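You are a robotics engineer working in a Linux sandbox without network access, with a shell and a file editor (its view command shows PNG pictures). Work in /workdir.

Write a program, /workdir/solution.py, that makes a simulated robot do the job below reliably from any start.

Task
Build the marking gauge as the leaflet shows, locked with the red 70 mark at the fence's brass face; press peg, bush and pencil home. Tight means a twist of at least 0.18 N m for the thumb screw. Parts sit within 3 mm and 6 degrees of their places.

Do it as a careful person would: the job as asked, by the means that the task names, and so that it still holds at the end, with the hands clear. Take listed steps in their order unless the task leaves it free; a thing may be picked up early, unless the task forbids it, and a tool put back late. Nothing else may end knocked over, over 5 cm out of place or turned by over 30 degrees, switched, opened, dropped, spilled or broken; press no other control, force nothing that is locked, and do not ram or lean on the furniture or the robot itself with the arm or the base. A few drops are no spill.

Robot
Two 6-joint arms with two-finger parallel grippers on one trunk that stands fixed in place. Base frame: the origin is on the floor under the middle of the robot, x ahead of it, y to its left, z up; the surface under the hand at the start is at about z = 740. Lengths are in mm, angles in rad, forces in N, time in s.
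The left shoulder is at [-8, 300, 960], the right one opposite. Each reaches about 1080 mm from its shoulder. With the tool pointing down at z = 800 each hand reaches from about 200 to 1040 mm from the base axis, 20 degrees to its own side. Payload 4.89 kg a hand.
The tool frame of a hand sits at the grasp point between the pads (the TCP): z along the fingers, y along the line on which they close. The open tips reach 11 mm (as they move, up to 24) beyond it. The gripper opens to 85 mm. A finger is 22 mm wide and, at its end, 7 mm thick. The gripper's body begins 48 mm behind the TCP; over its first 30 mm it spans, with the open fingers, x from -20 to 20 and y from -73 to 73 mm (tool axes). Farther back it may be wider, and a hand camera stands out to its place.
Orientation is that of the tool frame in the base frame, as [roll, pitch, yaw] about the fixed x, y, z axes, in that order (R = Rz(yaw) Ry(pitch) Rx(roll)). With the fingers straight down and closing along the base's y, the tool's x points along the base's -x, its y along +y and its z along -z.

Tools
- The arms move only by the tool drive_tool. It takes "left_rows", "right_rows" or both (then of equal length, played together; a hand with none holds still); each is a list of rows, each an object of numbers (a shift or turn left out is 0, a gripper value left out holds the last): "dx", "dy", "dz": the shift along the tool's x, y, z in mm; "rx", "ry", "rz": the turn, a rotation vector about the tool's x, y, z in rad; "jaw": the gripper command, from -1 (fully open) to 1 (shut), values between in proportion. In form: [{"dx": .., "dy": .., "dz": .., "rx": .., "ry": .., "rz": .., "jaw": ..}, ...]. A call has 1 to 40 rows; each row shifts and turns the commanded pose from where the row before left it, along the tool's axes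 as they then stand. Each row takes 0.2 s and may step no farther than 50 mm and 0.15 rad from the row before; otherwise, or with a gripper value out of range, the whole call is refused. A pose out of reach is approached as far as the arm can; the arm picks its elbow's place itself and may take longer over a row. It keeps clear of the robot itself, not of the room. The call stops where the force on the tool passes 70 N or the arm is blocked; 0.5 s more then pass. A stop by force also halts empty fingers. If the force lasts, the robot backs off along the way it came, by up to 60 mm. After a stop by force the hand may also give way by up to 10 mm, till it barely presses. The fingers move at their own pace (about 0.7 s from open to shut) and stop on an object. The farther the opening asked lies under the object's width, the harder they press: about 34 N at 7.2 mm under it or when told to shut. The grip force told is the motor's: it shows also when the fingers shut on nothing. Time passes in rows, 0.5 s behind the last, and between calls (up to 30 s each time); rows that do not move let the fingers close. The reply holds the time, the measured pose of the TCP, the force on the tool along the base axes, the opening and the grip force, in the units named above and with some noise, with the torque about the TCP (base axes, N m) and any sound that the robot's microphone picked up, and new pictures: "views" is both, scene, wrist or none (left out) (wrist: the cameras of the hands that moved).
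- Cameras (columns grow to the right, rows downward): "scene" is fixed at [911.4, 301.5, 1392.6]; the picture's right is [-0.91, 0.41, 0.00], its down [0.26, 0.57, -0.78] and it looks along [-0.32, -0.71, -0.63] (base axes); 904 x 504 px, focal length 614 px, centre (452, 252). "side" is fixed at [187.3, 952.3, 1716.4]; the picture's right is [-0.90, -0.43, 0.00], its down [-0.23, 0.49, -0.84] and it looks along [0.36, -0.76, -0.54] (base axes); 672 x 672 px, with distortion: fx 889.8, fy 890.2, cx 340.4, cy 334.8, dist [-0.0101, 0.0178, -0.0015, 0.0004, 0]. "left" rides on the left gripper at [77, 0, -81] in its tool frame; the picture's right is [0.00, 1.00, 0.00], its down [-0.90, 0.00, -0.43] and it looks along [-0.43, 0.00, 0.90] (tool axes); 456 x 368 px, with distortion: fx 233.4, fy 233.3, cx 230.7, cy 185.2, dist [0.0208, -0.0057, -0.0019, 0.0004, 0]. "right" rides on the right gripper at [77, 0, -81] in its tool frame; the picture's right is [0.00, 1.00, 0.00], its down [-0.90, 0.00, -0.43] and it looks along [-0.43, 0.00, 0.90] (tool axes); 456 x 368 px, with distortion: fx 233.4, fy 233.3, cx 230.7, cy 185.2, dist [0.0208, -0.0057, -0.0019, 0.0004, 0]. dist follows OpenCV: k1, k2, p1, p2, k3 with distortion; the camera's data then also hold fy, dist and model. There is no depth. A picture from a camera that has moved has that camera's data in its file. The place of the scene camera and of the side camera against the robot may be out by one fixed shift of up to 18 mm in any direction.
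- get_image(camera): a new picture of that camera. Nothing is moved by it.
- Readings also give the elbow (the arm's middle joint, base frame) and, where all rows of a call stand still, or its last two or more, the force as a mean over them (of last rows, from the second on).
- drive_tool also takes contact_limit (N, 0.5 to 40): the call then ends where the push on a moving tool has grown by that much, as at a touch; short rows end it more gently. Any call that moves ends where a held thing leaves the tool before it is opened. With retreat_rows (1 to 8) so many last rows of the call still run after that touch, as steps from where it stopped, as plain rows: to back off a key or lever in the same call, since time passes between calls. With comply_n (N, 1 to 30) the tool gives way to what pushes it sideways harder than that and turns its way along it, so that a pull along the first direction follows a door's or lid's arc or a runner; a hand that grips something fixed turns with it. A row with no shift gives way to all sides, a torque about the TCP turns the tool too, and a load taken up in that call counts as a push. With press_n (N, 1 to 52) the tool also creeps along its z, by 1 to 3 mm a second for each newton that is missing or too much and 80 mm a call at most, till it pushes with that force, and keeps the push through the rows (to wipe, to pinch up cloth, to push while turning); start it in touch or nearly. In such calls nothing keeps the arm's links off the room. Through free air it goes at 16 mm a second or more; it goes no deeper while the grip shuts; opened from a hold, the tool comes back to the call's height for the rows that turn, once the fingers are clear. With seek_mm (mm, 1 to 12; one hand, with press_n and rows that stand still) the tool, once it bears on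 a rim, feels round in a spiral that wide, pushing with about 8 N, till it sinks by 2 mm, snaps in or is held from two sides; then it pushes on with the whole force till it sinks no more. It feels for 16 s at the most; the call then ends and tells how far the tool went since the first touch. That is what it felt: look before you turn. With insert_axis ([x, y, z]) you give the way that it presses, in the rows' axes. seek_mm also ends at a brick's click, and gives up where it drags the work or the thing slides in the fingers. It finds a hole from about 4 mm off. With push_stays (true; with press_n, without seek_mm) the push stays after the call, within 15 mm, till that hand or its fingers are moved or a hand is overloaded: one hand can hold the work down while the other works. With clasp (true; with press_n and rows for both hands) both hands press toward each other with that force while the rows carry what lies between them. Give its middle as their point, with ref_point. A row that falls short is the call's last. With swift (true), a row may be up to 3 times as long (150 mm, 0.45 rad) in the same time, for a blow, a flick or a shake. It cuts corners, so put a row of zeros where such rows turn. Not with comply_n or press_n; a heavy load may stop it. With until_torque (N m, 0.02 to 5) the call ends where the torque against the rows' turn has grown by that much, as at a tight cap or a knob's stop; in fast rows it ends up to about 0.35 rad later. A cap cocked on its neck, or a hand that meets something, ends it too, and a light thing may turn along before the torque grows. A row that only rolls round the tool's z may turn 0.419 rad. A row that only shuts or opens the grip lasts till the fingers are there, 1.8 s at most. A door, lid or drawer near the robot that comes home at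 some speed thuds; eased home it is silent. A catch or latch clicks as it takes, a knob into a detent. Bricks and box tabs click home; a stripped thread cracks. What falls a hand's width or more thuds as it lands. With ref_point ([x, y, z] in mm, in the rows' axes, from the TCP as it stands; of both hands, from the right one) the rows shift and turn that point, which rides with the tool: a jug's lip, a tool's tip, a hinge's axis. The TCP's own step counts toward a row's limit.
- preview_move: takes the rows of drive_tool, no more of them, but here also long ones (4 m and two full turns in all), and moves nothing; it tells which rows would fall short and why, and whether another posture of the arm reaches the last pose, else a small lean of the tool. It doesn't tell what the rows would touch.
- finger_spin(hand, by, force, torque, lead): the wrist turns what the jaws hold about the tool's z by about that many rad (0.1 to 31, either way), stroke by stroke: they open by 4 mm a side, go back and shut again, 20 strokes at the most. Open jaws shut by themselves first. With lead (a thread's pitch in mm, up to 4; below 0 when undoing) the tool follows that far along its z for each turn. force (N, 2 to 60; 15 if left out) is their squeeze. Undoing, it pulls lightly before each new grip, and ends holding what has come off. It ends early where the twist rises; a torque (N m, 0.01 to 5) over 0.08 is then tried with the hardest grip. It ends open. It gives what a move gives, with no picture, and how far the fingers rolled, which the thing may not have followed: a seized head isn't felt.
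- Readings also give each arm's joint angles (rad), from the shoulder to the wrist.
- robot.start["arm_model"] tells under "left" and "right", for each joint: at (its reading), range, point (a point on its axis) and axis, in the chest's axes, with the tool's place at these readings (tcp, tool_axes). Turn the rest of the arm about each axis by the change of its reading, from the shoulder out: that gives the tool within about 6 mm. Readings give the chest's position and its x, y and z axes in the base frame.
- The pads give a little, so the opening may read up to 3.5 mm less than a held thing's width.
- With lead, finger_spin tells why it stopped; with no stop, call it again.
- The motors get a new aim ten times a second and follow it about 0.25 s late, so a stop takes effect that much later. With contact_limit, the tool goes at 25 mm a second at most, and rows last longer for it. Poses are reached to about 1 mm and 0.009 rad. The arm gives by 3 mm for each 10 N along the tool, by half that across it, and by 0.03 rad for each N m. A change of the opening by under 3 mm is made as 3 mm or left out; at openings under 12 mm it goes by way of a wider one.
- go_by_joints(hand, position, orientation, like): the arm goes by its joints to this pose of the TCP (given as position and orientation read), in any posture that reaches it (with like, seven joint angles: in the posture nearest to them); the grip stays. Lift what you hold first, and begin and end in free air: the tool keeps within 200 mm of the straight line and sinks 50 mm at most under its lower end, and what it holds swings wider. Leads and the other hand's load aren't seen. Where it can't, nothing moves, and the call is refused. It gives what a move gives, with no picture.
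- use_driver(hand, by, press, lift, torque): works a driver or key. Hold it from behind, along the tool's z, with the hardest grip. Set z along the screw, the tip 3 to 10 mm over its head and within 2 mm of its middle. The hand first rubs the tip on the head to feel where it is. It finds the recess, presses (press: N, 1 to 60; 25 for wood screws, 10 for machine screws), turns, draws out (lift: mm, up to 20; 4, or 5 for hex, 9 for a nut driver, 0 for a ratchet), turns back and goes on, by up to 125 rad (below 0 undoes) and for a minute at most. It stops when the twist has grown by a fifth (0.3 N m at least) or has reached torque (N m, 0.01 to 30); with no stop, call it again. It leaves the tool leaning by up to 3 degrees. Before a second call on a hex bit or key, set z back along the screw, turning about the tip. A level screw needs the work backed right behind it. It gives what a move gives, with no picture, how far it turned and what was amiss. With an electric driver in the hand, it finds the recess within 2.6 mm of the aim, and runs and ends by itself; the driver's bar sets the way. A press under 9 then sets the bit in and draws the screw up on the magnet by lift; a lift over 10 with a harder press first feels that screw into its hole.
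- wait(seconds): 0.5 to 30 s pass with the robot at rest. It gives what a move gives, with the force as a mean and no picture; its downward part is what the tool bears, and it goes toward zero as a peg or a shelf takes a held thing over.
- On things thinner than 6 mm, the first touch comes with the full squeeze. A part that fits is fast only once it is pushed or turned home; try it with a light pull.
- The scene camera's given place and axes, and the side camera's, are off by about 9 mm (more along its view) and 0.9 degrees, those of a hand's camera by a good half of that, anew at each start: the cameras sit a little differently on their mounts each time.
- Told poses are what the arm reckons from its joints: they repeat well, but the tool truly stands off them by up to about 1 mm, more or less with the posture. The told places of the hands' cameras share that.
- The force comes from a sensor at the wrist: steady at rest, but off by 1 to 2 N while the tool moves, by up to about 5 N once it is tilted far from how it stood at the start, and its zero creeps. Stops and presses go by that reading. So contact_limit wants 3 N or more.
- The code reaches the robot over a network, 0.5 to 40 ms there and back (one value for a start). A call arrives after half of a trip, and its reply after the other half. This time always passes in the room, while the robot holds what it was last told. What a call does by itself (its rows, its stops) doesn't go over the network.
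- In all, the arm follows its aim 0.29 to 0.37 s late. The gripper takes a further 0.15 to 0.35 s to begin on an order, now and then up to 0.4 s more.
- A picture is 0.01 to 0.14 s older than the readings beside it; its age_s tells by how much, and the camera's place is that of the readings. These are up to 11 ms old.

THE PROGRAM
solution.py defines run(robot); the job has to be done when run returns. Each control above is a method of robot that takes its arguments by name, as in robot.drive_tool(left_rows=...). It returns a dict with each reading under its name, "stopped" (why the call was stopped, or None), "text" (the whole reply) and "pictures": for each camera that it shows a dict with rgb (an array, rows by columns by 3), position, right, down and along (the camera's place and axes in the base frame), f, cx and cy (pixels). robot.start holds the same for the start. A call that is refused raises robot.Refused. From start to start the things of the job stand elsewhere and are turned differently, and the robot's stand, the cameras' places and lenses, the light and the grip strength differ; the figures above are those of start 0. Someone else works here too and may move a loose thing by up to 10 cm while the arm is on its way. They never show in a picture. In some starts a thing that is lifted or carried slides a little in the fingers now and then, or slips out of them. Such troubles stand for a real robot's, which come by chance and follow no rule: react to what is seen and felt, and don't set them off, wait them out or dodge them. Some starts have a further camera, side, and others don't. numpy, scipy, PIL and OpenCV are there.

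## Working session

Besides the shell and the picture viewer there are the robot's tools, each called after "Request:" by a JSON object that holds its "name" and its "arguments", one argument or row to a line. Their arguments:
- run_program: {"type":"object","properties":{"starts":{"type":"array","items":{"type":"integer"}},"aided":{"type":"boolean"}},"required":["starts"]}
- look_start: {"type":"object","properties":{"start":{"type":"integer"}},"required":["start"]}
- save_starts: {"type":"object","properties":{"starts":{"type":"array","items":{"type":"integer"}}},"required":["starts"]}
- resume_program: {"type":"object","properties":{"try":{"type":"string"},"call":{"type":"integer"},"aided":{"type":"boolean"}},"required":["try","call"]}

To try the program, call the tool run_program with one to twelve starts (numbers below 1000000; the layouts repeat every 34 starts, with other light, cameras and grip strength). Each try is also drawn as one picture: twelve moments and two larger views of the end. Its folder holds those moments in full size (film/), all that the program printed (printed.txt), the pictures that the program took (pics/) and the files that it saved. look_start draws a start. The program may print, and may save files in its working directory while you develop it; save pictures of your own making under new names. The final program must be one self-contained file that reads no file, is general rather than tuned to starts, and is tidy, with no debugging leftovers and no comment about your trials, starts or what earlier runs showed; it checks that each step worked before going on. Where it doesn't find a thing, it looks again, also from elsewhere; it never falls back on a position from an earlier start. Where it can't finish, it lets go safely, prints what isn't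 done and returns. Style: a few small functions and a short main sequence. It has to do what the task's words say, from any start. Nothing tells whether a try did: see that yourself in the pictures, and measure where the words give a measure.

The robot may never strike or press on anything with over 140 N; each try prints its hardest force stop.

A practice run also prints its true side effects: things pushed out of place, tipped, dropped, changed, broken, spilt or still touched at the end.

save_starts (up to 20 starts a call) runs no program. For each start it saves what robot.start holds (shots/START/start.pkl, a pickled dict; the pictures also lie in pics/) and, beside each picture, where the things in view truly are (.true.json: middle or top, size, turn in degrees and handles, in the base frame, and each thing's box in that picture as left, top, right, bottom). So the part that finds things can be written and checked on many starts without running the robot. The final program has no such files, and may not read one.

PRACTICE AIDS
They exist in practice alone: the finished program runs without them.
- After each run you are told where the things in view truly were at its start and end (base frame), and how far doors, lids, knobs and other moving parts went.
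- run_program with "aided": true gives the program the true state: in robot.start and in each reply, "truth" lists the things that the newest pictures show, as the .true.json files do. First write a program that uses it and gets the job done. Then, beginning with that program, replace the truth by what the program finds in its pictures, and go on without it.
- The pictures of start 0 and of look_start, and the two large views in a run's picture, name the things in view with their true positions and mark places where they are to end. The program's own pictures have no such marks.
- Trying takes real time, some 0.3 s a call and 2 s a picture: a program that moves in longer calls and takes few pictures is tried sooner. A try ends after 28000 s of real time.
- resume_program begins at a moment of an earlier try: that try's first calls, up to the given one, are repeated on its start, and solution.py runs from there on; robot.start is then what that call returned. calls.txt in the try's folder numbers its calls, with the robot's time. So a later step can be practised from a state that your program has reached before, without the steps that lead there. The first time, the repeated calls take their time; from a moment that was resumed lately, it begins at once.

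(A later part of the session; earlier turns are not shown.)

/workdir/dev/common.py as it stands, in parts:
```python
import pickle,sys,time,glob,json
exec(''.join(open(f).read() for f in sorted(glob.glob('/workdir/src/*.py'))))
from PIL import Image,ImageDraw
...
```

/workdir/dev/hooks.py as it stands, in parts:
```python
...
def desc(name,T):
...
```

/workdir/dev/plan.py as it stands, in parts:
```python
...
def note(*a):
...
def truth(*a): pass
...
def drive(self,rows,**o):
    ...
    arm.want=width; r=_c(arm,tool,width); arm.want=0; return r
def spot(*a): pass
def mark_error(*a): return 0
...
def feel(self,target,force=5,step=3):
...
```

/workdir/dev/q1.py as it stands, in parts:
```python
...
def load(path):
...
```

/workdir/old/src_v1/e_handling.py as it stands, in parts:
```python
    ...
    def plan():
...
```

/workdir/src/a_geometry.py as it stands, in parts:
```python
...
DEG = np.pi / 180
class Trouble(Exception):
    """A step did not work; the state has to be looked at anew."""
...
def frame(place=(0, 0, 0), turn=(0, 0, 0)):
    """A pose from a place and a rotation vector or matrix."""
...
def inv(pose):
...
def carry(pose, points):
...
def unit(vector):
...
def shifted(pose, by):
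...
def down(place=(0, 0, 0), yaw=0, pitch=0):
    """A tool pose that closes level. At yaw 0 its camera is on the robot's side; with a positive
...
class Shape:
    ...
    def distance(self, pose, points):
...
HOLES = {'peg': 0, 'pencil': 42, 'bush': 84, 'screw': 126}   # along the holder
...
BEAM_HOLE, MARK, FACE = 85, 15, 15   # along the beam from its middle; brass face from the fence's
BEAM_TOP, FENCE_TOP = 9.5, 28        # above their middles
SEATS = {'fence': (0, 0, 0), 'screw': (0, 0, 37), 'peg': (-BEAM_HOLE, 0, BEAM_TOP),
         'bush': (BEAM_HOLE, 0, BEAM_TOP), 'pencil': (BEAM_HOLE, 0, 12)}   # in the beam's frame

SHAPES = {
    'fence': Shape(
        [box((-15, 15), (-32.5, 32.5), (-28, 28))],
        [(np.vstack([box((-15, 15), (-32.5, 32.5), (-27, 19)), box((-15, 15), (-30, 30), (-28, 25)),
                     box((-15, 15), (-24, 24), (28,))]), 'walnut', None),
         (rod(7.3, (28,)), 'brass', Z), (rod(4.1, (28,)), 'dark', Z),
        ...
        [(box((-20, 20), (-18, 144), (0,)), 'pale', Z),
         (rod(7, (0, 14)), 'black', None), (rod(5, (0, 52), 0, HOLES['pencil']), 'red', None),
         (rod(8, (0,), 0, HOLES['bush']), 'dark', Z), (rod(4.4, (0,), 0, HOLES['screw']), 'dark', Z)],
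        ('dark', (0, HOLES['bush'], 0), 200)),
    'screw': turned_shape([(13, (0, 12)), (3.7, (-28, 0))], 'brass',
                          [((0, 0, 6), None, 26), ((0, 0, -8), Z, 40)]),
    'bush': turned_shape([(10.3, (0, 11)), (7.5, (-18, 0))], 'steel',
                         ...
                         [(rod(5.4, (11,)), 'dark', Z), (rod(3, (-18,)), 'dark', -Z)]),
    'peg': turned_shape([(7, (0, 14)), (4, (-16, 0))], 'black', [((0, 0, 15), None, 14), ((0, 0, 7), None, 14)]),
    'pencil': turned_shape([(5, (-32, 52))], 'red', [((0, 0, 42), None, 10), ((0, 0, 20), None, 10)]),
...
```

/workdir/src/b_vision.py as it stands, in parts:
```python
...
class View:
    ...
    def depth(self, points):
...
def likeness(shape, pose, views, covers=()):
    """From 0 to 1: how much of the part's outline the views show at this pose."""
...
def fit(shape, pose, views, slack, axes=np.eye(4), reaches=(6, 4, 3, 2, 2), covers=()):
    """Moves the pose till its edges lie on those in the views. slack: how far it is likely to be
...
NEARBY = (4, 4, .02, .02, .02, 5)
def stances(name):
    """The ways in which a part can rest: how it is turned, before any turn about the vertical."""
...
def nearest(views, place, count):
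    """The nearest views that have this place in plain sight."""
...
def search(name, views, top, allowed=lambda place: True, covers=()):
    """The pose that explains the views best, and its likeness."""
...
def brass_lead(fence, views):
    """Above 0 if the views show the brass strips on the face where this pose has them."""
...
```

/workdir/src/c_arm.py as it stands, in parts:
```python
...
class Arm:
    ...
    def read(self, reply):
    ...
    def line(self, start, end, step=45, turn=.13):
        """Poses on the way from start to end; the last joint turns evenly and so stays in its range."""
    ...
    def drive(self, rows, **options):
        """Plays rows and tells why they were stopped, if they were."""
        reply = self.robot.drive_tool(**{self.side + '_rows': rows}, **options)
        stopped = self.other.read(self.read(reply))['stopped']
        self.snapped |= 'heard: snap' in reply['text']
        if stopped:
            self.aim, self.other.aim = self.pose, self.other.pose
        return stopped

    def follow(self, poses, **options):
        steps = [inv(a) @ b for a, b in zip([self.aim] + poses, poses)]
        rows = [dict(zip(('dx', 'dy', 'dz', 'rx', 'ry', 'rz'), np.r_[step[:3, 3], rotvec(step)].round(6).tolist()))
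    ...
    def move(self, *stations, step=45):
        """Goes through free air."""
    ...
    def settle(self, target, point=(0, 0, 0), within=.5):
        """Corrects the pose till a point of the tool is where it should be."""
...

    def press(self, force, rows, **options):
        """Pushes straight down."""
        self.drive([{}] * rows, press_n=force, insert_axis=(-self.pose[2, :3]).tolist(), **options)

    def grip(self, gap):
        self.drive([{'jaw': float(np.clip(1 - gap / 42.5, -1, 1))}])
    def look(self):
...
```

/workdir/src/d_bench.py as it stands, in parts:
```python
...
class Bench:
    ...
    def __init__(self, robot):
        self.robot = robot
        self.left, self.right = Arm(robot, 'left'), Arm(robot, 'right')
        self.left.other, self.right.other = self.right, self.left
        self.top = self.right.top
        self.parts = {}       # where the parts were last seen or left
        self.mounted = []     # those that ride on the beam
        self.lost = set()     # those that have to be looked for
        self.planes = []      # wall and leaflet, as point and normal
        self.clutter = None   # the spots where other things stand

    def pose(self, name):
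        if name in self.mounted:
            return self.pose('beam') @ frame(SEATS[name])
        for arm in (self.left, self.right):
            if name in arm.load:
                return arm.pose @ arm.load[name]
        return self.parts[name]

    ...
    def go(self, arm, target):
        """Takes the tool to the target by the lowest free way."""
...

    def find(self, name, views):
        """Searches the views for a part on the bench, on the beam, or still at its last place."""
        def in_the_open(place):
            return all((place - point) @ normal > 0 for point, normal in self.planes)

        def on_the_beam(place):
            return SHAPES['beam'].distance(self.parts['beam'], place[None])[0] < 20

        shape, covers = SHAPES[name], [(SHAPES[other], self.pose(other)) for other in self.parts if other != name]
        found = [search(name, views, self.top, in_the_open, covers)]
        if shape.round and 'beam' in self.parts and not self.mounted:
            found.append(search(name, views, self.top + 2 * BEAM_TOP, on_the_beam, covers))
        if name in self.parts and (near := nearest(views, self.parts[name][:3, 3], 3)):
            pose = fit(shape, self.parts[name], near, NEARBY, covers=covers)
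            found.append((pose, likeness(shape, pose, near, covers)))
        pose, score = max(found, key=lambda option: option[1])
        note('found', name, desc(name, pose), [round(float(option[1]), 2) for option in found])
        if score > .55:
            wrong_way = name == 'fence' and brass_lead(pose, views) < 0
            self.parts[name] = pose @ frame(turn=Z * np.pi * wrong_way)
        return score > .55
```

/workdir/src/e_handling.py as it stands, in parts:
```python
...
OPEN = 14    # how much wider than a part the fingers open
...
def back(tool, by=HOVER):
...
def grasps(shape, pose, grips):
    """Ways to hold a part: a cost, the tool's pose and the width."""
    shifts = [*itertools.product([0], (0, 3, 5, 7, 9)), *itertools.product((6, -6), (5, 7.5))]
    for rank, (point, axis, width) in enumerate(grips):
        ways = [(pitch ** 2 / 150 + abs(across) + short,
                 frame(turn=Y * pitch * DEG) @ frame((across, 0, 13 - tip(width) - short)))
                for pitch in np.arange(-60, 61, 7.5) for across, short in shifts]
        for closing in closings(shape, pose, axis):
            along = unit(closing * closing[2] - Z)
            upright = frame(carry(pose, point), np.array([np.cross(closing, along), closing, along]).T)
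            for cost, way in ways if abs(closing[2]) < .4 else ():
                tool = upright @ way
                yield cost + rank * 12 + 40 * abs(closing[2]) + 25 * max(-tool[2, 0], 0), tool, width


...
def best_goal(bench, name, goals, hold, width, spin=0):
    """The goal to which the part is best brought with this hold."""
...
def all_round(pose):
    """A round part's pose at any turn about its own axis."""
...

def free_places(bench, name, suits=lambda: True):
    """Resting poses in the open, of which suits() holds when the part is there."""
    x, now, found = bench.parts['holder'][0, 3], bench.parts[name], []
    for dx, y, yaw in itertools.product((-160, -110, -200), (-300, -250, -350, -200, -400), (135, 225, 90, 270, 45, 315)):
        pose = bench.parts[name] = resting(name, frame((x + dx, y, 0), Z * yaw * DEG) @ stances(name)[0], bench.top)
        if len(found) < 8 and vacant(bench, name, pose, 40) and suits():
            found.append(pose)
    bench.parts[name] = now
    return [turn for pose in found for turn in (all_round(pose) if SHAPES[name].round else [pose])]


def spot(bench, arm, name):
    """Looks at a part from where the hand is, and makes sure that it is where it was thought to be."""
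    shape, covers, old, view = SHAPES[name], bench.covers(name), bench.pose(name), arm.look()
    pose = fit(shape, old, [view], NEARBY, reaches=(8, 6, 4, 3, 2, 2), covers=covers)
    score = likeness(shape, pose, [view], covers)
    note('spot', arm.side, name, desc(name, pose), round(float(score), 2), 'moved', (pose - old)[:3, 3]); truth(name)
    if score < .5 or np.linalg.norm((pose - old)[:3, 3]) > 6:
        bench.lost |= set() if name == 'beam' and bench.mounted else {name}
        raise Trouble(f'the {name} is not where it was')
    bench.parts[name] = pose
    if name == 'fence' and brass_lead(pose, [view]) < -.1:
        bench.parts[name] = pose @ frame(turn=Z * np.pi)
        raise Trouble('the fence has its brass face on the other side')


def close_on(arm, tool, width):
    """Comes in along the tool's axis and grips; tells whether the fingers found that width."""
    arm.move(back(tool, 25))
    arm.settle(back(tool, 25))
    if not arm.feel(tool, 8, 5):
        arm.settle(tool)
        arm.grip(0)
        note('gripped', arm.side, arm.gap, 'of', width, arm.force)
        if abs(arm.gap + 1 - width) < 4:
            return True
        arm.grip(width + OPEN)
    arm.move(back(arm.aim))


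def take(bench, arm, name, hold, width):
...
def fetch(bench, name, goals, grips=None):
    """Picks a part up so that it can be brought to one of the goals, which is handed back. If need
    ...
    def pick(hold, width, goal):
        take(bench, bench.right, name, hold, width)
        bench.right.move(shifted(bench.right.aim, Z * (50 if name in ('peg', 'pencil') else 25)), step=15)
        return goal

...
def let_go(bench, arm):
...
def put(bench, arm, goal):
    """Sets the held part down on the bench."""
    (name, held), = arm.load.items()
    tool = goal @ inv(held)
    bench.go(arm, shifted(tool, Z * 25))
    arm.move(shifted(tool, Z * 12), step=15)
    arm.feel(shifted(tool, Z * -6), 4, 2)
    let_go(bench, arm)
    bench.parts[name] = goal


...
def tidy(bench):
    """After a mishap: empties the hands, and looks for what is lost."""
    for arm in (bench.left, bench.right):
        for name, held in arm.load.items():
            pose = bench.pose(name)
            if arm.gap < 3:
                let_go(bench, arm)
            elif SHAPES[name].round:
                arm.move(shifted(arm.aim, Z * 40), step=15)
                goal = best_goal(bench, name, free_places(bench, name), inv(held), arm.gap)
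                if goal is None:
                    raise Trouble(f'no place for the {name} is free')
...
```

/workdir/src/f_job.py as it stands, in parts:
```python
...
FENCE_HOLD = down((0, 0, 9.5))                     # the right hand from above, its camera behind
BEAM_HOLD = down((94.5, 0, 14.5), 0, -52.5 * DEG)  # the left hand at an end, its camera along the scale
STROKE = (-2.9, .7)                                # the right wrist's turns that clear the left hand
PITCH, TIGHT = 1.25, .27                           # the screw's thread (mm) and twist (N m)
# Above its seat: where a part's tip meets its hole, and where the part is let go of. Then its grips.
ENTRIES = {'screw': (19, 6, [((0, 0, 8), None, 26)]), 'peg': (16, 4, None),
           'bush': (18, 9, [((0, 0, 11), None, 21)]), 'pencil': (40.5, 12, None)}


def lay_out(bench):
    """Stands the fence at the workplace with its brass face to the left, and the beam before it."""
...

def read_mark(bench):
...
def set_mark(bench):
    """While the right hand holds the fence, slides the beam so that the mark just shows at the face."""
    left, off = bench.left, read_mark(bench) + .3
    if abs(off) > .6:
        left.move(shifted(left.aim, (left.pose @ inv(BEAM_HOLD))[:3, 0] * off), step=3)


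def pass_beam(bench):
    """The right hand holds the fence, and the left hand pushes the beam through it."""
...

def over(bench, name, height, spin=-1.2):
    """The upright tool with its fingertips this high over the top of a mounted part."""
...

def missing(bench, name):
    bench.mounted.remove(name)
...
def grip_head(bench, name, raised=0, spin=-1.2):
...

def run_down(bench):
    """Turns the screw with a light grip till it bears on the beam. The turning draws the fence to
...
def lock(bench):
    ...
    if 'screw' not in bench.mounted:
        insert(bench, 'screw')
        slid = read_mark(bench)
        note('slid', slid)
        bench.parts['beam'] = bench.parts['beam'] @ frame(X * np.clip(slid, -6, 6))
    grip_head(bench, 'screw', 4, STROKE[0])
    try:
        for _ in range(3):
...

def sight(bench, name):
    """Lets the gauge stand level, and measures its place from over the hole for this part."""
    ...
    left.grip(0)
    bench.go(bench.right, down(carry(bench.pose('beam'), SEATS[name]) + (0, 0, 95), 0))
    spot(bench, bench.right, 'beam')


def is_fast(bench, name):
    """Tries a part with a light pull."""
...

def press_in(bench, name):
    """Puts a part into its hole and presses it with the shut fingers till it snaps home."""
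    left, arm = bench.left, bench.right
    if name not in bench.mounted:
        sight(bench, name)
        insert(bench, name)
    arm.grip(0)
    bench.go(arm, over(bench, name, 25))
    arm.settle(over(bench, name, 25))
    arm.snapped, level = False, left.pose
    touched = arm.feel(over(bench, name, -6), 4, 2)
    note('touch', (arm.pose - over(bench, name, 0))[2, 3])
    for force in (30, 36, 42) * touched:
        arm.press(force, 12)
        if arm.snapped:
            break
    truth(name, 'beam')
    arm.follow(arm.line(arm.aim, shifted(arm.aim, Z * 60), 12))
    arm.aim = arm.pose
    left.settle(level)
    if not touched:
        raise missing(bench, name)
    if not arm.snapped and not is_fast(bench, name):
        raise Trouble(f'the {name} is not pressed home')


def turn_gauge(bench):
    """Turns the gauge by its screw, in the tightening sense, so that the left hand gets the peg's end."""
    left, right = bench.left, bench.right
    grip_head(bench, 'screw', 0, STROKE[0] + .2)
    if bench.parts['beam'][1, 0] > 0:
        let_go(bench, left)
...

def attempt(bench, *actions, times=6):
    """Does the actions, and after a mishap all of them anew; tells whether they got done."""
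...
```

View /tmp/a.png

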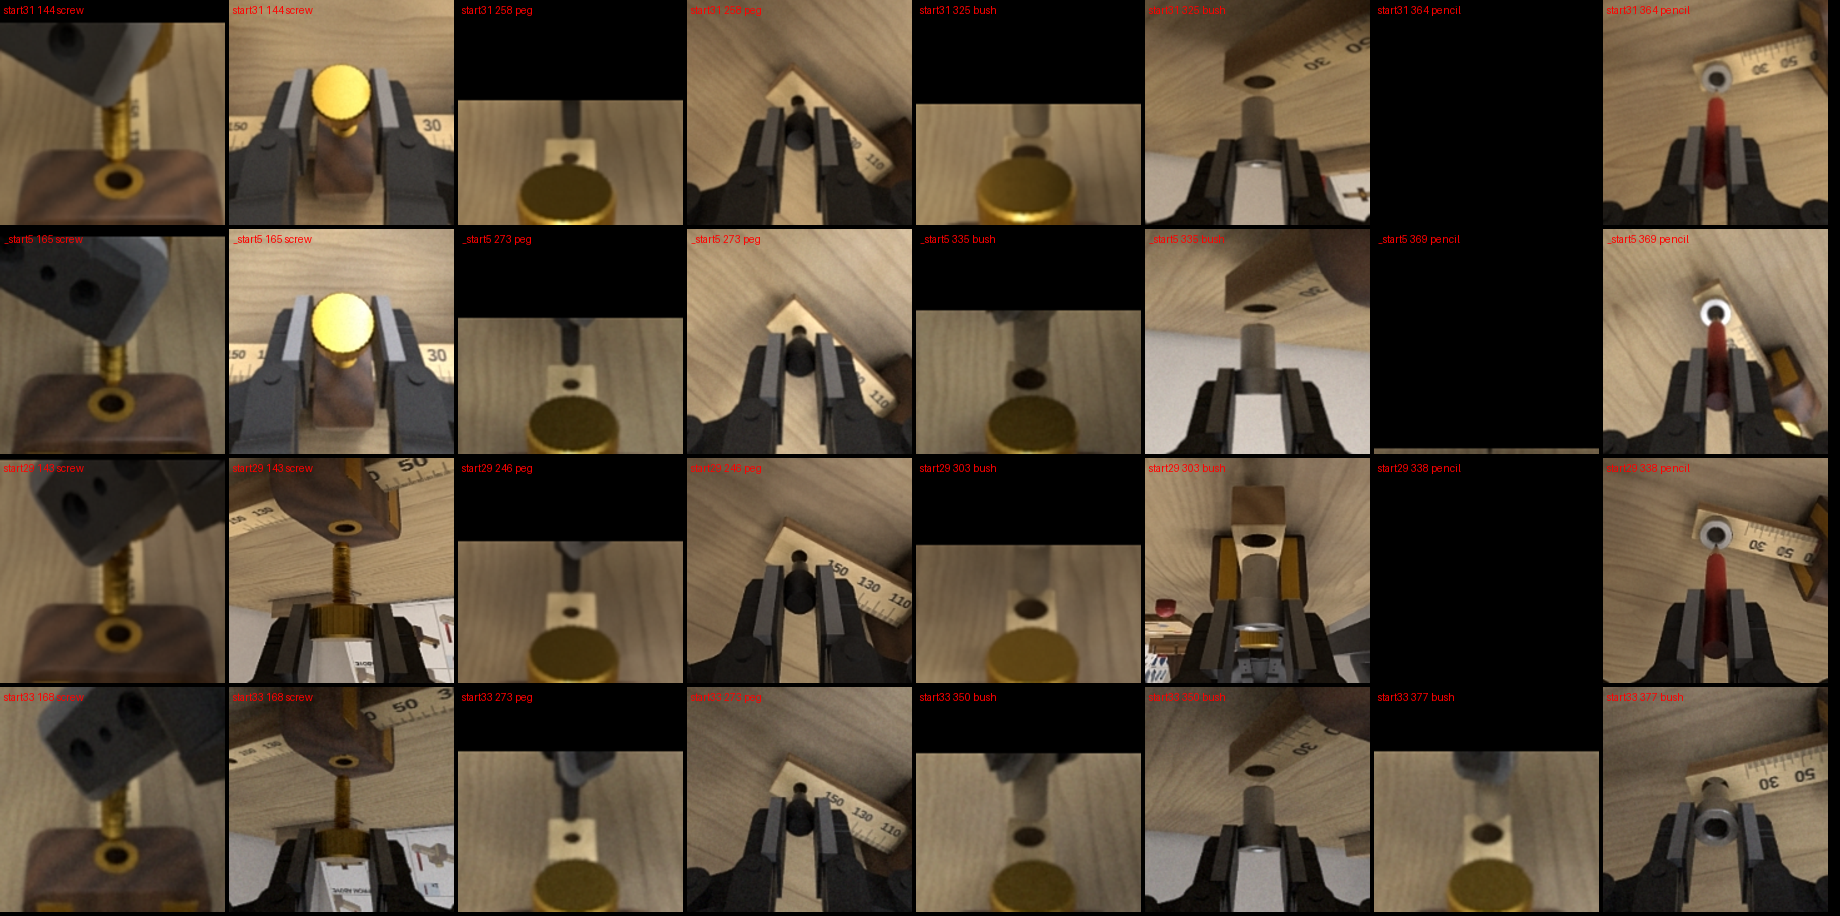

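```bash
cd /workdir && cp -r src old/src_v2 && python3 - <<'EOF'
def sub(path, old, new, count=1):
    s=open(path).read(); assert old in s, (path, old); open(path,'w').write(s.replace(old,new) if count==0 else s.replace(old,new,count))
def between(path, a, b, new):
    s=open(path).read(); i=s.index(a); j=s.index(b,i) if b else len(s); open(path,'w').write(s[:i]+new+s[j:])
A,B,C,D,E,F=['src/'+n for n in 'a_geometry.py b_vision.py c_arm.py d_bench.py e_handling.py f_job.py'.split()]
sub(A,"[((0, 0, 6), None, 26), ((0, 0, -8), Z, 40)]),","[((0, 0, 6), None, 26), ((0, 0, -8), Z, 40), ((0, 0, -17), None, 7.5)]),")
sub(A,"'black', [((0, 0, 15), None, 14), ((0, 0, 7), None, 14)]),","'black',\n                        [((0, 0, 15), None, 14), ((0, 0, 7), None, 14), ((0, 0, -10), None, 8)]),")
sub(A,"""         'bush': (BEAM_HOLE, 0, BEAM_TOP), 'pencil': (BEAM_HOLE, 0, 12)}   # in the beam's frame
""","""         'bush': (BEAM_HOLE, 0, BEAM_TOP), 'pencil': (BEAM_HOLE, 0, 11)}   # in the beam's frame
LOOSE = {'screw': 4}                 # how high over its seat a part stands that is only set in
""")
sub(C,"""            self.aim, self.other.aim = self.pose, self.other.pose
        return stopped
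""","""            self.aim, self.other.aim = self.pose, self.other.pose
        if self.load and (self.gap < 3 or 'left the tool' in (stopped or '')):
            raise Trouble(f'the {[*self.load][0]} has slipped out of the fingers')
        return stopped
""")
sub(C,"""    def press(self, force, rows, **options):
        \"\"\"Pushes straight down.\"\"\"
        self.drive([{}] * rows, press_n=force, insert_axis=(-self.pose[2, :3]).tolist(), **options)

""","")
sub(D,"self.mounted = []     # those that ride on the beam","self.mounted = {}     # those that ride on the beam, with their heights over their seats")
sub(D,"return self.pose('beam') @ frame(SEATS[name])","return self.seat(name, self.mounted[name])")
sub(D,"    def pose(self, name):\n","""    def seat(self, name, height=0):
        return self.pose('beam') @ frame(SEATS[name] + Z * height)

    def pose(self, name):
""")
between(D,"    def find(self",None,'''    def find(self, name, views):
        """Searches the views for a part on the bench, on top of another thing, or in one of its holes."""
        def in_the_open(place):
            return all((place - point) @ normal > 0 for point, normal in self.planes)

        shape, covers = SHAPES[name], [(SHAPES[other], self.pose(other)) for other in self.parts if other != name]
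        found = [search(name, views, self.top, in_the_open, covers)]
        for other, pose in covers * shape.round:
            if not other.round:
                found.append(search(name, views, carry(pose, other.points)[:, 2].max(),
                                    lambda place: other.distance(pose, place[None] * (1, 1, 0) + Z * pose[2, 3]) < 3, covers))
        holes = [self.parts['holder'] @ frame(Y * HOLES[name])] if name in ('peg', 'pencil') else []
        for pose in holes + ([self.seat(name, LOOSE.get(name, 0))] if self.mounted else []):
            if near := nearest(views, pose[:3, 3], 3):
                pose = fit(shape, pose, near, NEARBY, covers=covers)
                found.append((pose, likeness(shape, pose, near, covers)))
        pose, score = max(found, key=lambda option: option[1])
        note('found', name, desc(name, pose), [round(float(option[1]), 2) for option in found]); truth(name)
        if score > .55:
            wrong_way = name == 'fence' and brass_lead(pose, views) < 0
            self.parts[name] = pose @ frame(turn=Z * np.pi * wrong_way)
            if self.mounted and np.linalg.norm((pose - self.seat(name))[:3, 3]) < 9 and pose[2, 2] > .9:
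                self.mounted[name] = LOOSE.get(name, 0)
        return score > .55
''')
sub(E,"*itertools.product((6, -6), (5, 7.5))]","*itertools.product((6, -6), (5, 7.5)), (8, 10), (-8, 10)]")
sub(E,"""def free_places(bench, name, suits=lambda: True):
    \"\"\"Resting poses in the open, of which suits() holds when the part is there.\"\"\"
    x, now, found = bench.parts['holder'][0, 3], bench.parts[name], []
""","""def free_places(bench, name, suits=lambda: True, lean=None):
    \"\"\"Resting poses in the open, of which suits() holds when the part is there.\"\"\"
    x, now, found = bench.parts['holder'][0, 3], bench.parts[name], []
    stance = frame(turn=Y * lean) if lean else stances(name)[0]
""")
sub(E,"@ stances(name)[0], bench.top)","@ stance, bench.top)")
between(E,"def spot(","def close_on",'''def spot(bench, arm, name):
    """Looks at a part from where the hand is, and tells whether it is about where it was thought to be."""
    shape, covers, old, view = SHAPES[name], bench.covers(name), bench.pose(name), arm.look()
    pose = fit(shape, old, [view], NEARBY, reaches=(8, 6, 4, 3, 2, 2), covers=covers)
    score, moved = likeness(shape, pose, [view], covers), (pose - old)[:3, 3]
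    note('spot', arm.side, name, desc(name, pose), round(float(score), 2), 'moved', moved); truth(name)
    if score < .5 or np.linalg.norm(moved) > 8:
        return False
    if name in bench.mounted:
        bench.parts['beam'] = shifted(bench.parts['beam'], moved)
    else:
        bench.parts[name] = pose
    if name == 'fence' and brass_lead(pose, [view]) < -.1:
        bench.parts[name] = pose @ frame(turn=Z * np.pi)
        raise Trouble('the fence has its brass face on the other side')
    return True


def lose(bench, name, how):
    bench.mounted.pop(name, None)
    bench.lost.add(name)
    return Trouble(f'the {name} is not {how}')


''')
sub(E,"""    spot(bench, arm, name)
    tool = bench.parts[name] @ hold
    if not close_on(arm, tool, width):
        bench.lost.add(name)
        raise Trouble(f'the {name} is not in the fingers')
""","""    if not spot(bench, arm, name):
        raise lose(bench, name, 'where it was')
    tool = bench.parts[name] @ hold
    if not close_on(arm, tool, width):
        raise lose(bench, name, 'in the fingers')
""")
sub(E,"Z * (50 if name in ('peg', 'pencil') else 25)), step=15)","Z * (45 if name in ('peg', 'pencil') else 18)), step=15)")
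sub(E,"""    bench.go(arm, shifted(tool, Z * 25))
    arm.move(shifted(tool, Z * 12), step=15)
""","""    bench.go(arm, shifted(tool, Z * 18))
""")
sub(E,"goal = best_goal(bench, name, free_places(bench, name), inv(held), arm.gap)","goal = best_goal(bench, name, free_places(bench, name, lean=60 * DEG), inv(held), arm.gap)")

between(F,"# Above its seat","def lay_out",'''# Above its seat: where a part's tip meets its hole, and where the part is let go of. Then its grips.
ENTRIES = {'screw': (19, 7, [((0, 0, 8), None, 26)]), 'peg': (16, 5, SHAPES['peg'].grips[:2]),
           'bush': (18, 7, [((0, 0, 11), None, 21)]), 'pencil': (41, 13, SHAPES['pencil'].grips)}


''')
between(F,"def pass_beam","def over(",'''def probe(arm, tool, way, depth, across, offsets):
    """From a pose of the tool 8 mm before a hole, pushes the held part straight in by this depth.
    Where it meets the rim, it draws back and tries beside. Hands back the pose that it went in from."""
    (name, held), = arm.load.items()
    end = carry(held, X * -100 if name == 'beam' else np.zeros(3))
    other = arm.other.pose
    for offset in sorted(offsets, key=np.linalg.norm):
        start = shifted(tool, across * offset[0] + np.cross(way, across) * offset[1])
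        arm.move(start, step=10)
        arm.settle(start, end)
        if not arm.feel(shifted(start, way * (8 + depth)), 9, 2):
            return start
        note('peck failed', offset, (arm.pose - start)[:3, 3] @ way - 8); truth(name, 'fence', 'beam')
        arm.move(start, step=10)
        arm.other.settle(other, within=1)
    arm.move(shifted(tool, way * -15))
    raise Trouble(f'the {name} does not go into its hole')


def pass_beam(bench):
    """The right hand holds the fence, and the left hand pushes the beam through it."""
    def before(distance):
        return slot @ frame(X * (100 + FACE + distance)) @ inv(left.load['beam'])

    left, right = bench.left, bench.right
    lay_out(bench)
    take(bench, right, 'fence', FENCE_HOLD, 65)
    take(bench, left, 'beam', BEAM_HOLD, 22)
    slot = shifted(bench.pose('fence'), Z * (left.top - right.top))
    left.move(before(25), before(8), step=10)
    view, beam = left.look(), bench.pose('beam')
    seen = fit(SHAPES['fence'], slot, [view], (2, 2, .02, .02, .02, .1), covers=[(SHAPES['beam'], beam)])
    seen_beam = fit(SHAPES['beam'], beam, [view], (1, 1, .02, .02, .02, 1), reaches=(4, 3, 2, 2))
    note('slot', slot[:3, 3], 'seen', seen[:3, 3], 'end', carry(beam, X * -100), 'seen', carry(seen_beam, X * -100)); truth('fence', 'beam')
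    slot = shifted(slot, (seen - slot)[:3, 3] - carry(seen_beam - beam, X * -100))
    start = probe(left, before(8), -slot[:3, 0], 9, Z, itertools.product((0, 1.6, -1.6, 3.2, -3.2), (0, 1.7, -1.7)))
    if left.feel(shifted(start, slot[:3, 0] * -(8 + 100 + MARK)), 20, 5):
        left.move(shifted(start, slot[:3, 0] * 15), step=10)
        raise Trouble('the beam sticks in the fence')
    set_mark(bench)
    note('inserted', left.force, right.force); truth('fence', 'beam')
    let_go(bench, right)
    bench.parts['beam'], left.load, bench.mounted = bench.parts['fence'], {}, {'fence': 0}


def insert(bench, name):
    """Sets a round part into its hole in the gauge and lets go of it."""
    arm, (mouth, stop, grips) = bench.right, ENTRIES[name]
    goal = fetch(bench, name, all_round(bench.seat(name, stop)), grips)
    tool = shifted(goal, Z * (mouth + 8 - stop)) @ inv(arm.load[name])
    bench.go(arm, shifted(tool, Z * 12))
    arm.move(tool, step=10); bench.left.look(); arm.look(); note('over hole', desc(name, bench.pose(name)), 'beam', desc('beam', bench.pose('beam'))); truth(name, 'beam', 'fence')
    probe(arm, tool, -Z, mouth - stop, unit(np.cross(Z, tool[:3, 1])), itertools.product((0, 1.9, -1.9, 3.8, -3.8), (0, 2, -2)))
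    let_go(bench, arm)
    bench.mounted[name] = LOOSE.get(name, 0)


''')
between(F,"def missing","def run_down",'''def grip_head(bench, name, spin=-1.2):
    arm, width = bench.right, SHAPES[name].grips[0][2]
    arm.grip(width + OPEN)
    bench.go(arm, back(over(bench, name, -10, spin), 45))
    seen = spot(bench, arm, name)
    if not close_on(arm, over(bench, name, -10, spin), width):
        raise Trouble(f'the {name} is not in the fingers') if seen else lose(bench, name, 'in its hole')


''')
sub(F,"""        insert(bench, 'screw')
        slid = read_mark(bench)
        note('slid', slid)
        bench.parts['beam'] = bench.parts['beam'] @ frame(X * np.clip(slid, -6, 6))
    grip_head(bench, 'screw', 4, STROKE[0])
""","""        insert(bench, 'screw')
    grip_head(bench, 'screw', STROKE[0])
    bench.mounted['screw'] = 0
""")
sub(F,"""    left, off = bench.left, read_mark(bench) + .3
    if abs(off) > .6:
        left.move(shifted(left.aim, (left.pose @ inv(BEAM_HOLD))[:3, 0] * off), step=3)""","""    left, off = bench.left, read_mark(bench)
    if abs(off) > .8:
        left.move(shifted(left.aim, (left.pose @ inv(BEAM_HOLD))[:3, 0] * off * .8), step=3)""")
sub(F,"""    bench.go(bench.right, down(carry(bench.pose('beam'), SEATS[name]) + (0, 0, 95), 0))
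    spot(bench, bench.right, 'beam')
""","""    bench.go(bench.right, down(bench.seat(name, 95)[:3, 3]))
    spot(bench, bench.right, 'beam')
""")
between(F,"def press_in","def turn_gauge",'''def press_in(bench, name):
    """Puts a part into its hole and presses it with the shut fingers till it snaps home."""
    left, arm = bench.left, bench.right
    sight(bench, name)
    if name not in bench.mounted:
        insert(bench, name)
    arm.grip(0)
    bench.go(arm, over(bench, name, 25))
    arm.settle(over(bench, name, 25))
    arm.snapped, level = False, left.pose
    touched = arm.feel(over(bench, name, -6), 4, 2)
    height = (arm.pose - over(bench, name, 0))[2, 3]
    note('touch', height)
    for force in (30, 36, 42) if touched and height < 10 else ():
        arm.drive([{}] * 12, press_n=force)
        if arm.snapped:
            break
    truth(name, 'beam')
    arm.follow(arm.line(arm.aim, shifted(arm.aim, Z * 60), 12))
    arm.aim = arm.pose
    left.settle(level)
    if not touched:
        raise lose(bench, name, 'in its hole')
    if height >= 10:
        bench.parts[name] = bench.seat(name, bench.mounted.pop(name) + height)
        raise Trouble(f'the {name} is cocked in its hole')
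    if not arm.snapped and not is_fast(bench, name):
        raise Trouble(f'the {name} is not pressed home')


''')
sub(F,"grip_head(bench, 'screw', 0, STROKE[0] + .2)","sight(bench, 'peg')\n    grip_head(bench, 'screw', STROKE[0] + .2)")
sub(F,"def attempt(bench, *actions, times=6):","def attempt(bench, *actions, times=10):")
sub('dev/plan.py',"def spot(*a): pass","def spot(*a): return True")
EOF
export OMP_NUM_THREADS=1;  python3 dev/plan.py 33 5 29 3 31
```

```text
33 fence(0,65) beam(0,22) fence(0,65) beam(52,22) screw(45,26) peg(8,14) bush(17,29) bush(38,21) pencil(0,10) rows 305s cpu 4s
5 fence(0,65) beam(0,22) fence(0,65) beam(52,22) screw(30,26) peg(15,14) bush(52,15) bush(30,21) pencil(8,10) rows 294s cpu 18s
29 beam(0,22) fence(0,65) fence(0,65) beam(52,22) screw(38,40) screw(45,26) peg(8,14) bush(37,21) pencil(0,10) rows 302s cpu 4s
3 bush(8,21) fence(0,65) beam(0,22) fence(0,65) beam(52,22) screw(30,26) peg(15,14) bush(38,21) pencil(0,10) rows 312s cpu 3s
31 fence(0,65) beam(0,22) fence(0,65) beam(52,22) screw(30,26) peg(8,14) bush(37,21) pencil(0,10) rows 272s cpu 3s
```

```bash
cd /workdir && cat > dev/ed.py <<'EOF'
def sub(path, old, new):
    s=open(path).read(); assert s.count(old)==1, (path, s.count(old), old); open(path,'w').write(s.replace(old,new))
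def between(path, a, b, new):
    s=open(path).read(); i=s.index(a); j=s.index(b,i) if b else len(s); open(path,'w').write(s[:i]+new+s[j:])
A,B,C,D,E,F=['/workdir/src/'+n for n in 'a_geometry.py b_vision.py c_arm.py d_bench.py e_handling.py f_job.py'.split()]
EOF
python3 - <<'EOF'
exec(open('dev/ed.py').read())
sub(A,"SEATS = {'fence': (0, 0, 0), 'screw': (0, 0, 37),","SEATS = {'fence': (0, 0, .8), 'screw': (0, 0, 37.5),")
sub(F,"bench.parts['beam'], left.load, bench.mounted = bench.parts['fence'], {}, {'fence': 0}","bench.parts['beam'] = bench.parts['fence'] @ inv(frame(SEATS['fence']))\n    left.load, bench.mounted = {}, {'fence': 0}")
between(F,"def sight","def is_fast","")
sub(F,"    sight(bench, 'peg')\n","")
sub(F,"""    sight(bench, name)
    if name not in bench.mounted:
        insert(bench, name)
""","""    if name not in bench.mounted:
        bench.go(arm, down(bench.seat(name, 95)[:3, 3]))
        spot(bench, arm, 'beam')
        insert(bench, name)
""")
sub(F,"""    left.settle(level)
    if not touched:""","""    left.settle(level)
    left.grip(30)   # lets the gauge stand level again
    left.grip(0)
    if not touched:""")
sub(F,"'screw': (19, 7,","'screw': (19.3, 7,")
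EOF
export OMP_NUM_THREADS=1;  python3 dev/plan.py 31; dev/build.sh
```

```text
31 fence(0,65) beam(0,22) fence(0,65) beam(52,22) screw(30,26) peg(8,14) bush(37,21) pencil(0,10) rows 268s cpu 3s
```

Request:
{"name": "run_program", "arguments": {
  "starts": [3,8,20,33,0,26],
  "aided": true
}}

```text
start 3: the program ran to its end; ended at 563 s after 370 calls; force stops 0; side effects: none; picture: runs/031_start3/film.png
truly, at the start (base frame, mm): gauge fence middle [561.0, -317.0, 768.0], turned -146.0 degrees; gauge beam middle [707.0, -184.0, 749.0], turned -103.0 degrees; thumb screw middle [717.0, -586.0, 753.0], turned -76.0 degrees; stop peg middle [735.0, -503.0, 775.0], turned -90.0 degrees; pencil bush middle [716.0, -110.0, 768.0], turned 178.0 degrees; pencil stub middle [734.0, -460.0, 786.0], turned -90.0 degrees; orange nail tin middle [600.0, 2.0, 769.0], turned -113.0 degrees; handle knob middle [530.0, 40.0, 751.0], turned -90.0 degrees; yellow nail tin middle [600.0, 80.0, 769.0], turned -130.0 degrees; black nail tin middle [678.0, 2.0, 769.0], turned -79.0 degrees; white nail tin middle [678.0, 80.0, 769.0], turned -96.0 degrees; blue nail tin middle [756.0, 2.0, 769.0], turned -45.0 degrees; red nail tin middle [756.0, 80.0, 769.0], turned -62.0 degrees
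truly, at the end (base frame, mm): gauge fence middle [402.0, -232.0, 768.0], turned -91.0 degrees; gauge beam middle [403.0, -233.0, 767.0], turned -91.0 degrees; thumb screw middle [402.0, -232.0, 797.0], turned 111.0 degrees; stop peg middle [404.0, -148.0, 776.0], turned 32.0 degrees; pencil bush middle [401.0, -318.0, 773.0], turned 132.0 degrees; pencil stub middle [401.0, -318.0, 788.0], turned -82.0 degrees; handle knob middle [530.0, 40.0, 751.0], turned -90.0 degrees; orange nail tin middle [600.0, 2.0, 769.0], turned -113.0 degrees; yellow nail tin middle [600.0, 80.0, 769.0], turned -130.0 degrees; black nail tin middle [678.0, 2.0, 769.0], turned -79.0 degrees; white nail tin middle [678.0, 80.0, 769.0], turned -96.0 degrees; blue nail tin middle [756.0, 2.0, 769.0], turned -45.0 degrees; red nail tin middle [756.0, 80.0, 769.0], turned -62.0 degrees; tote floor middle [610.0, 270.0, 747.0], turned -90.0 degrees
Mishap: the beam has slipped out of the fingers.

start 8: the program ran to its end; ended at 556 s after 374 calls; force stops 0; side effects: none; picture: runs/031_start8/film.png
truly, at the start (base frame, mm): gauge fence middle [747.0, -534.0, 768.0], turned 169.0 degrees; gauge beam middle [874.0, -501.0, 749.0], turned 87.0 degrees; thumb screw middle [772.0, -250.0, 753.0], turned -50.0 degrees; stop peg middle [835.0, -503.0, 775.0], turned -90.0 degrees; pencil bush middle [771.0, -431.0, 750.0], turned -175.0 degrees; pencil stub middle [834.0, -460.0, 786.0], turned -90.0 degrees; orange nail tin middle [700.0, 2.0, 769.0], turned -113.0 degrees; handle knob middle [630.0, 40.0, 751.0], turned -90.0 degrees; yellow nail tin middle [700.0, 80.0, 769.0], turned -130.0 degrees; black nail tin middle [778.0, 2.0, 769.0], turned -79.0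 degrees; white nail tin middle [778.0, 80.0, 769.0], turned -96.0 degrees; blue nail tin middle [856.0, 2.0, 769.0], turned -45.0 degrees; red nail tin middle [856.0, 80.0, 769.0], turned -62.0 degrees
truly, at the end (base frame, mm): gauge fence middle [501.0, -231.0, 768.0], turned -91.0 degrees; gauge beam middle [501.0, -232.0, 767.0], turned -90.0 degrees; thumb screw middle [501.0, -231.0, 797.0], turned 129.0 degrees; stop peg middle [502.0, -147.0, 776.0], turned 30.0 degrees; pencil bush middle [501.0, -317.0, 773.0], turned 165.0 degrees; pencil stub middle [501.0, -317.0, 788.0], turned -175.0 degrees; handle knob middle [630.0, 40.0, 751.0], turned -90.0 degrees; orange nail tin middle [700.0, 2.0, 769.0], turned -113.0 degrees; yellow nail tin middle [700.0, 80.0, 769.0], turned -130.0 degrees; black nail tin middle [778.0, 2.0, 769.0], turned -79.0 degrees; white nail tin middle [778.0, 80.0, 769.0], turned -96.0 degrees; blue nail tin middle [856.0, 2.0, 769.0], turned -45.0 degrees; red nail tin middle [856.0, 80.0, 769.0], turned -62.0 degrees; tote floor middle [710.0, 270.0, 747.0], turned -90.0 degrees
Mishap: the fence is not where it was.

start 20: the program ran to its end; ended at 889 s after 621 calls; force stops 0; side effects: none; picture: runs/031_start20/film.png
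truly, at the start (base frame, mm): gauge fence middle [568.0, -324.0, 768.0], turned -41.0 degrees; gauge beam middle [578.0, -443.0, 749.0], turned -13.0 degrees; thumb screw middle [777.0, -573.0, 753.0], turned 91.0 degrees; stop peg middle [735.0, -503.0, 775.0], turned -90.0 degrees; pencil bush middle [680.0, -191.0, 750.0], turned 178.0 degrees; pencil stub middle [734.0, -460.0, 786.0], turned -90.0 degrees; handle knob middle [530.0, 40.0, 751.0], turned -90.0 degrees; orange nail tin middle [600.0, 2.0, 769.0], turned -113.0 degrees; yellow nail tin middle [600.0, 80.0, 769.0], turned -130.0 degrees; black nail tin middle [678.0, 2.0, 769.0], turned -79.0 degrees
truly, at the end (base frame, mm): gauge fence middle [404.0, -233.0, 768.0], turned -89.0 degrees; gauge beam middle [404.0, -234.0, 767.0], turned -89.0 degrees; thumb screw middle [404.0, -233.0, 797.0], turned 130.0 degrees; stop peg middle [403.0, -149.0, 776.0], turned 31.0 degrees; pencil bush middle [405.0, -319.0, 773.0], turned 141.0 degrees; pencil stub middle [405.0, -319.0, 788.0], turned 27.0 degrees; handle knob middle [530.0, 40.0, 751.0], turned -90.0 degrees; orange nail tin middle [600.0, 2.0, 769.0], turned -113.0 degrees; yellow nail tin middle [600.0, 80.0, 769.0], turned -130.0 degrees; black nail tin middle [678.0, 2.0, 769.0], turned -79.0 degrees; white nail tin middle [678.0, 80.0, 769.0], turned -96.0 degrees; blue nail tin middle [756.0, 2.0, 769.0], turned -45.0 degrees; red nail tin middle [756.0, 80.0, 769.0], turned -62.0 degrees; tote floor middle [610.0, 270.0, 747.0], turned -90.0 degrees
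Mishap: the bush does not go into its hole.
Mishap: the bush does not go into its hole.

start 33: the program ran to its end; ended at 574 s after 380 calls; force stops 0; side effects: none; picture: runs/031_start33/film.png
truly, at the start (base frame, mm): gauge fence middle [594.0, -239.0, 768.0], turned 123.0 degrees; gauge beam middle [693.0, -222.0, 749.0], turned -106.0 degrees; thumb screw middle [617.0, -478.0, 753.0], turned -123.0 degrees; stop peg middle [735.0, -553.0, 775.0], turned -90.0 degrees; pencil bush middle [779.0, -571.0, 750.0], turned -101.0 degrees; pencil stub middle [734.0, -510.0, 786.0], turned -90.0 degrees; orange nail tin middle [600.0, -48.0, 769.0], turned -113.0 degrees; handle knob middle [530.0, -10.0, 751.0], turned -90.0 degrees; yellow nail tin middle [600.0, 30.0, 769.0], turned -130.0 degrees; black nail tin middle [678.0, -48.0, 769.0], turned -79.0 degrees; white nail tin middle [678.0, 30.0, 769.0], turned -96.0 degrees; blue nail tin middle [756.0, -48.0, 769.0], turned -45.0 degrees; red nail tin middle [756.0, 30.0, 769.0], turned -62.0 degrees; tote floor middle [610.0, 220.0, 747.0], turned -90.0 degrees
truly, at the end (base frame, mm): gauge fence middle [399.0, -232.0, 768.0], turned -91.0 degrees; gauge beam middle [399.0, -232.0, 767.0], turned -91.0 degrees; thumb screw middle [399.0, -232.0, 797.0], turned 117.0 degrees; stop peg middle [401.0, -147.0, 776.0], turned 58.0 degrees; pencil bush middle [398.0, -317.0, 773.0], turned 133.0 degrees; pencil stub middle [398.0, -317.0, 788.0], turned 5.0 degrees; handle knob middle [530.0, -10.0, 751.0], turned -90.0 degrees; orange nail tin middle [600.0, -48.0, 769.0], turned -113.0 degrees; yellow nail tin middle [600.0, 30.0, 769.0], turned -130.0 degrees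; black nail tin middle [678.0, -48.0, 769.0], turned -79.0 degrees; white nail tin middle [678.0, 30.0, 769.0], turned -96.0 degrees; blue nail tin middle [756.0, -48.0, 769.0], turned -45.0 degrees; red nail tin middle [756.0, 30.0, 769.0], turned -62.0 degrees; tote floor middle [610.0, 220.0, 747.0], turned -90.0 degrees

start 0: the program ran to its end; ended at 942 s after 610 calls; force stops 0; side effects: none; picture: runs/031_start0/film.png
truly, at the start (base frame, mm): gauge fence middle [850.0, -492.0, 768.0], turned 175.0 degrees; gauge beam middle [585.0, -275.0, 749.0], turned -84.0 degrees; thumb screw middle [823.0, -221.0, 753.0], turned 140.0 degrees; stop peg middle [785.0, -453.0, 775.0], turned -90.0 degrees; pencil bush middle [805.0, -123.0, 750.0], turned 68.0 degrees; pencil stub middle [784.0, -411.0, 786.0], turned -90.0 degrees; orange nail tin middle [650.0, 52.0, 769.0], turned -113.0 degrees; handle knob middle [580.0, 90.0, 751.0], turned -90.0 degrees; yellow nail tin middle [650.0, 130.0, 769.0], turned -130.0 degrees; black nail tin middle [728.0, 52.0, 769.0], turned -79.0 degrees; white nail tin middle [728.0, 130.0, 769.0], turned -96.0 degrees; blue nail tin middle [806.0, 52.0, 769.0], turned -45.0 degrees; red nail tin middle [806.0, 130.0, 769.0], turned -62.0 degrees
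truly, at the end (base frame, mm): gauge fence middle [455.0, -231.0, 768.0], turned -90.0 degrees; gauge beam middle [455.0, -232.0, 767.0], turned -89.0 degrees; thumb screw middle [455.0, -231.0, 797.0], turned 152.0 degrees; stop peg middle [453.0, -147.0, 776.0], turned 31.0 degrees; pencil bush middle [456.0, -317.0, 773.0], turned 139.0 degrees; pencil stub middle [456.0, -317.0, 788.0], turned 119.0 degrees; handle knob middle [580.0, 90.0, 751.0], turned -90.0 degrees; orange nail tin middle [650.0, 52.0, 769.0], turned -113.0 degrees; yellow nail tin middle [650.0, 130.0, 769.0], turned -130.0 degrees; black nail tin middle [728.0, 52.0, 769.0], turned -79.0 degrees; white nail tin middle [728.0, 130.0, 769.0], turned -96.0 degrees; blue nail tin middle [806.0, 52.0, 769.0], turned -45.0 degrees; red nail tin middle [806.0, 130.0, 769.0], turned -62.0 degrees
Mishap: the beam is not in the fingers.
Mishap: the beam has slipped out of the fingers.
Mishap: no free way for the right arm.
Mishap: the pencil has slipped out of the fingers.
Mishap: the pencil is not in its hole.
Mishap: the pencil is not in the fingers.
Mishap: the pencil is not in the fingers.

start 26: the program ran to its end; ended at 524 s after 335 calls; force stops 0; side effects: none; picture: runs/031_start26/film.png
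truly, at the start (base frame, mm): gauge fence middle [670.0, -167.0, 768.0], turned 69.0 degrees; gauge beam middle [579.0, -441.0, 749.0], turned 105.0 degrees; thumb screw middle [758.0, -207.0, 753.0], turned -132.0 degrees; stop peg middle [785.0, -503.0, 775.0], turned -90.0 degrees; pencil bush middle [871.0, -497.0, 750.0], turned -19.0 degrees; pencil stub middle [784.0, -460.0, 786.0], turned -90.0 degrees; orange nail tin middle [650.0, 2.0, 769.0], turned -113.0 degrees; handle knob middle [580.0, 40.0, 751.0], turned -90.0 degrees; yellow nail tin middle [650.0, 80.0, 769.0], turned -130.0 degrees; black nail tin middle [728.0, 2.0, 769.0], turned -79.0 degrees; white nail tin middle [728.0, 80.0, 769.0], turned -96.0 degrees; blue nail tin middle [806.0, 2.0, 769.0], turned -45.0 degrees; red nail tin middle [806.0, 80.0, 769.0], turned -62.0 degrees; tote floor middle [660.0, 270.0, 747.0], turned -90.0 degrees; long divider middle [785.0, 240.0, 764.0], turned -90.0 degrees
truly, at the end (base frame, mm): gauge fence middle [454.0, -233.0, 768.0], turned -90.0 degrees; gauge beam middle [454.0, -234.0, 767.0], turned -90.0 degrees; thumb screw middle [454.0, -233.0, 797.0], turned 123.0 degrees; stop peg middle [454.0, -149.0, 776.0], turned 29.0 degrees; pencil bush middle [453.0, -319.0, 773.0], turned -16.0 degrees; pencil stub middle [453.0, -319.0, 788.0], turned -67.0 degrees; handle knob middle [580.0, 40.0, 751.0], turned -90.0 degrees; orange nail tin middle [650.0, 2.0, 769.0], turned -113.0 degrees; yellow nail tin middle [650.0, 80.0, 769.0], turned -130.0 degrees; black nail tin middle [728.0, 2.0, 769.0], turned -79.0 degrees; white nail tin middle [728.0, 80.0, 769.0], turned -96.0 degrees; blue nail tin middle [806.0, 2.0, 769.0], turned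 -45.0 degrees; red nail tin middle [806.0, 80.0, 769.0], turned -62.0 degrees; tote floor middle [660.0, 270.0, 747.0], turned -90.0 degrees
```

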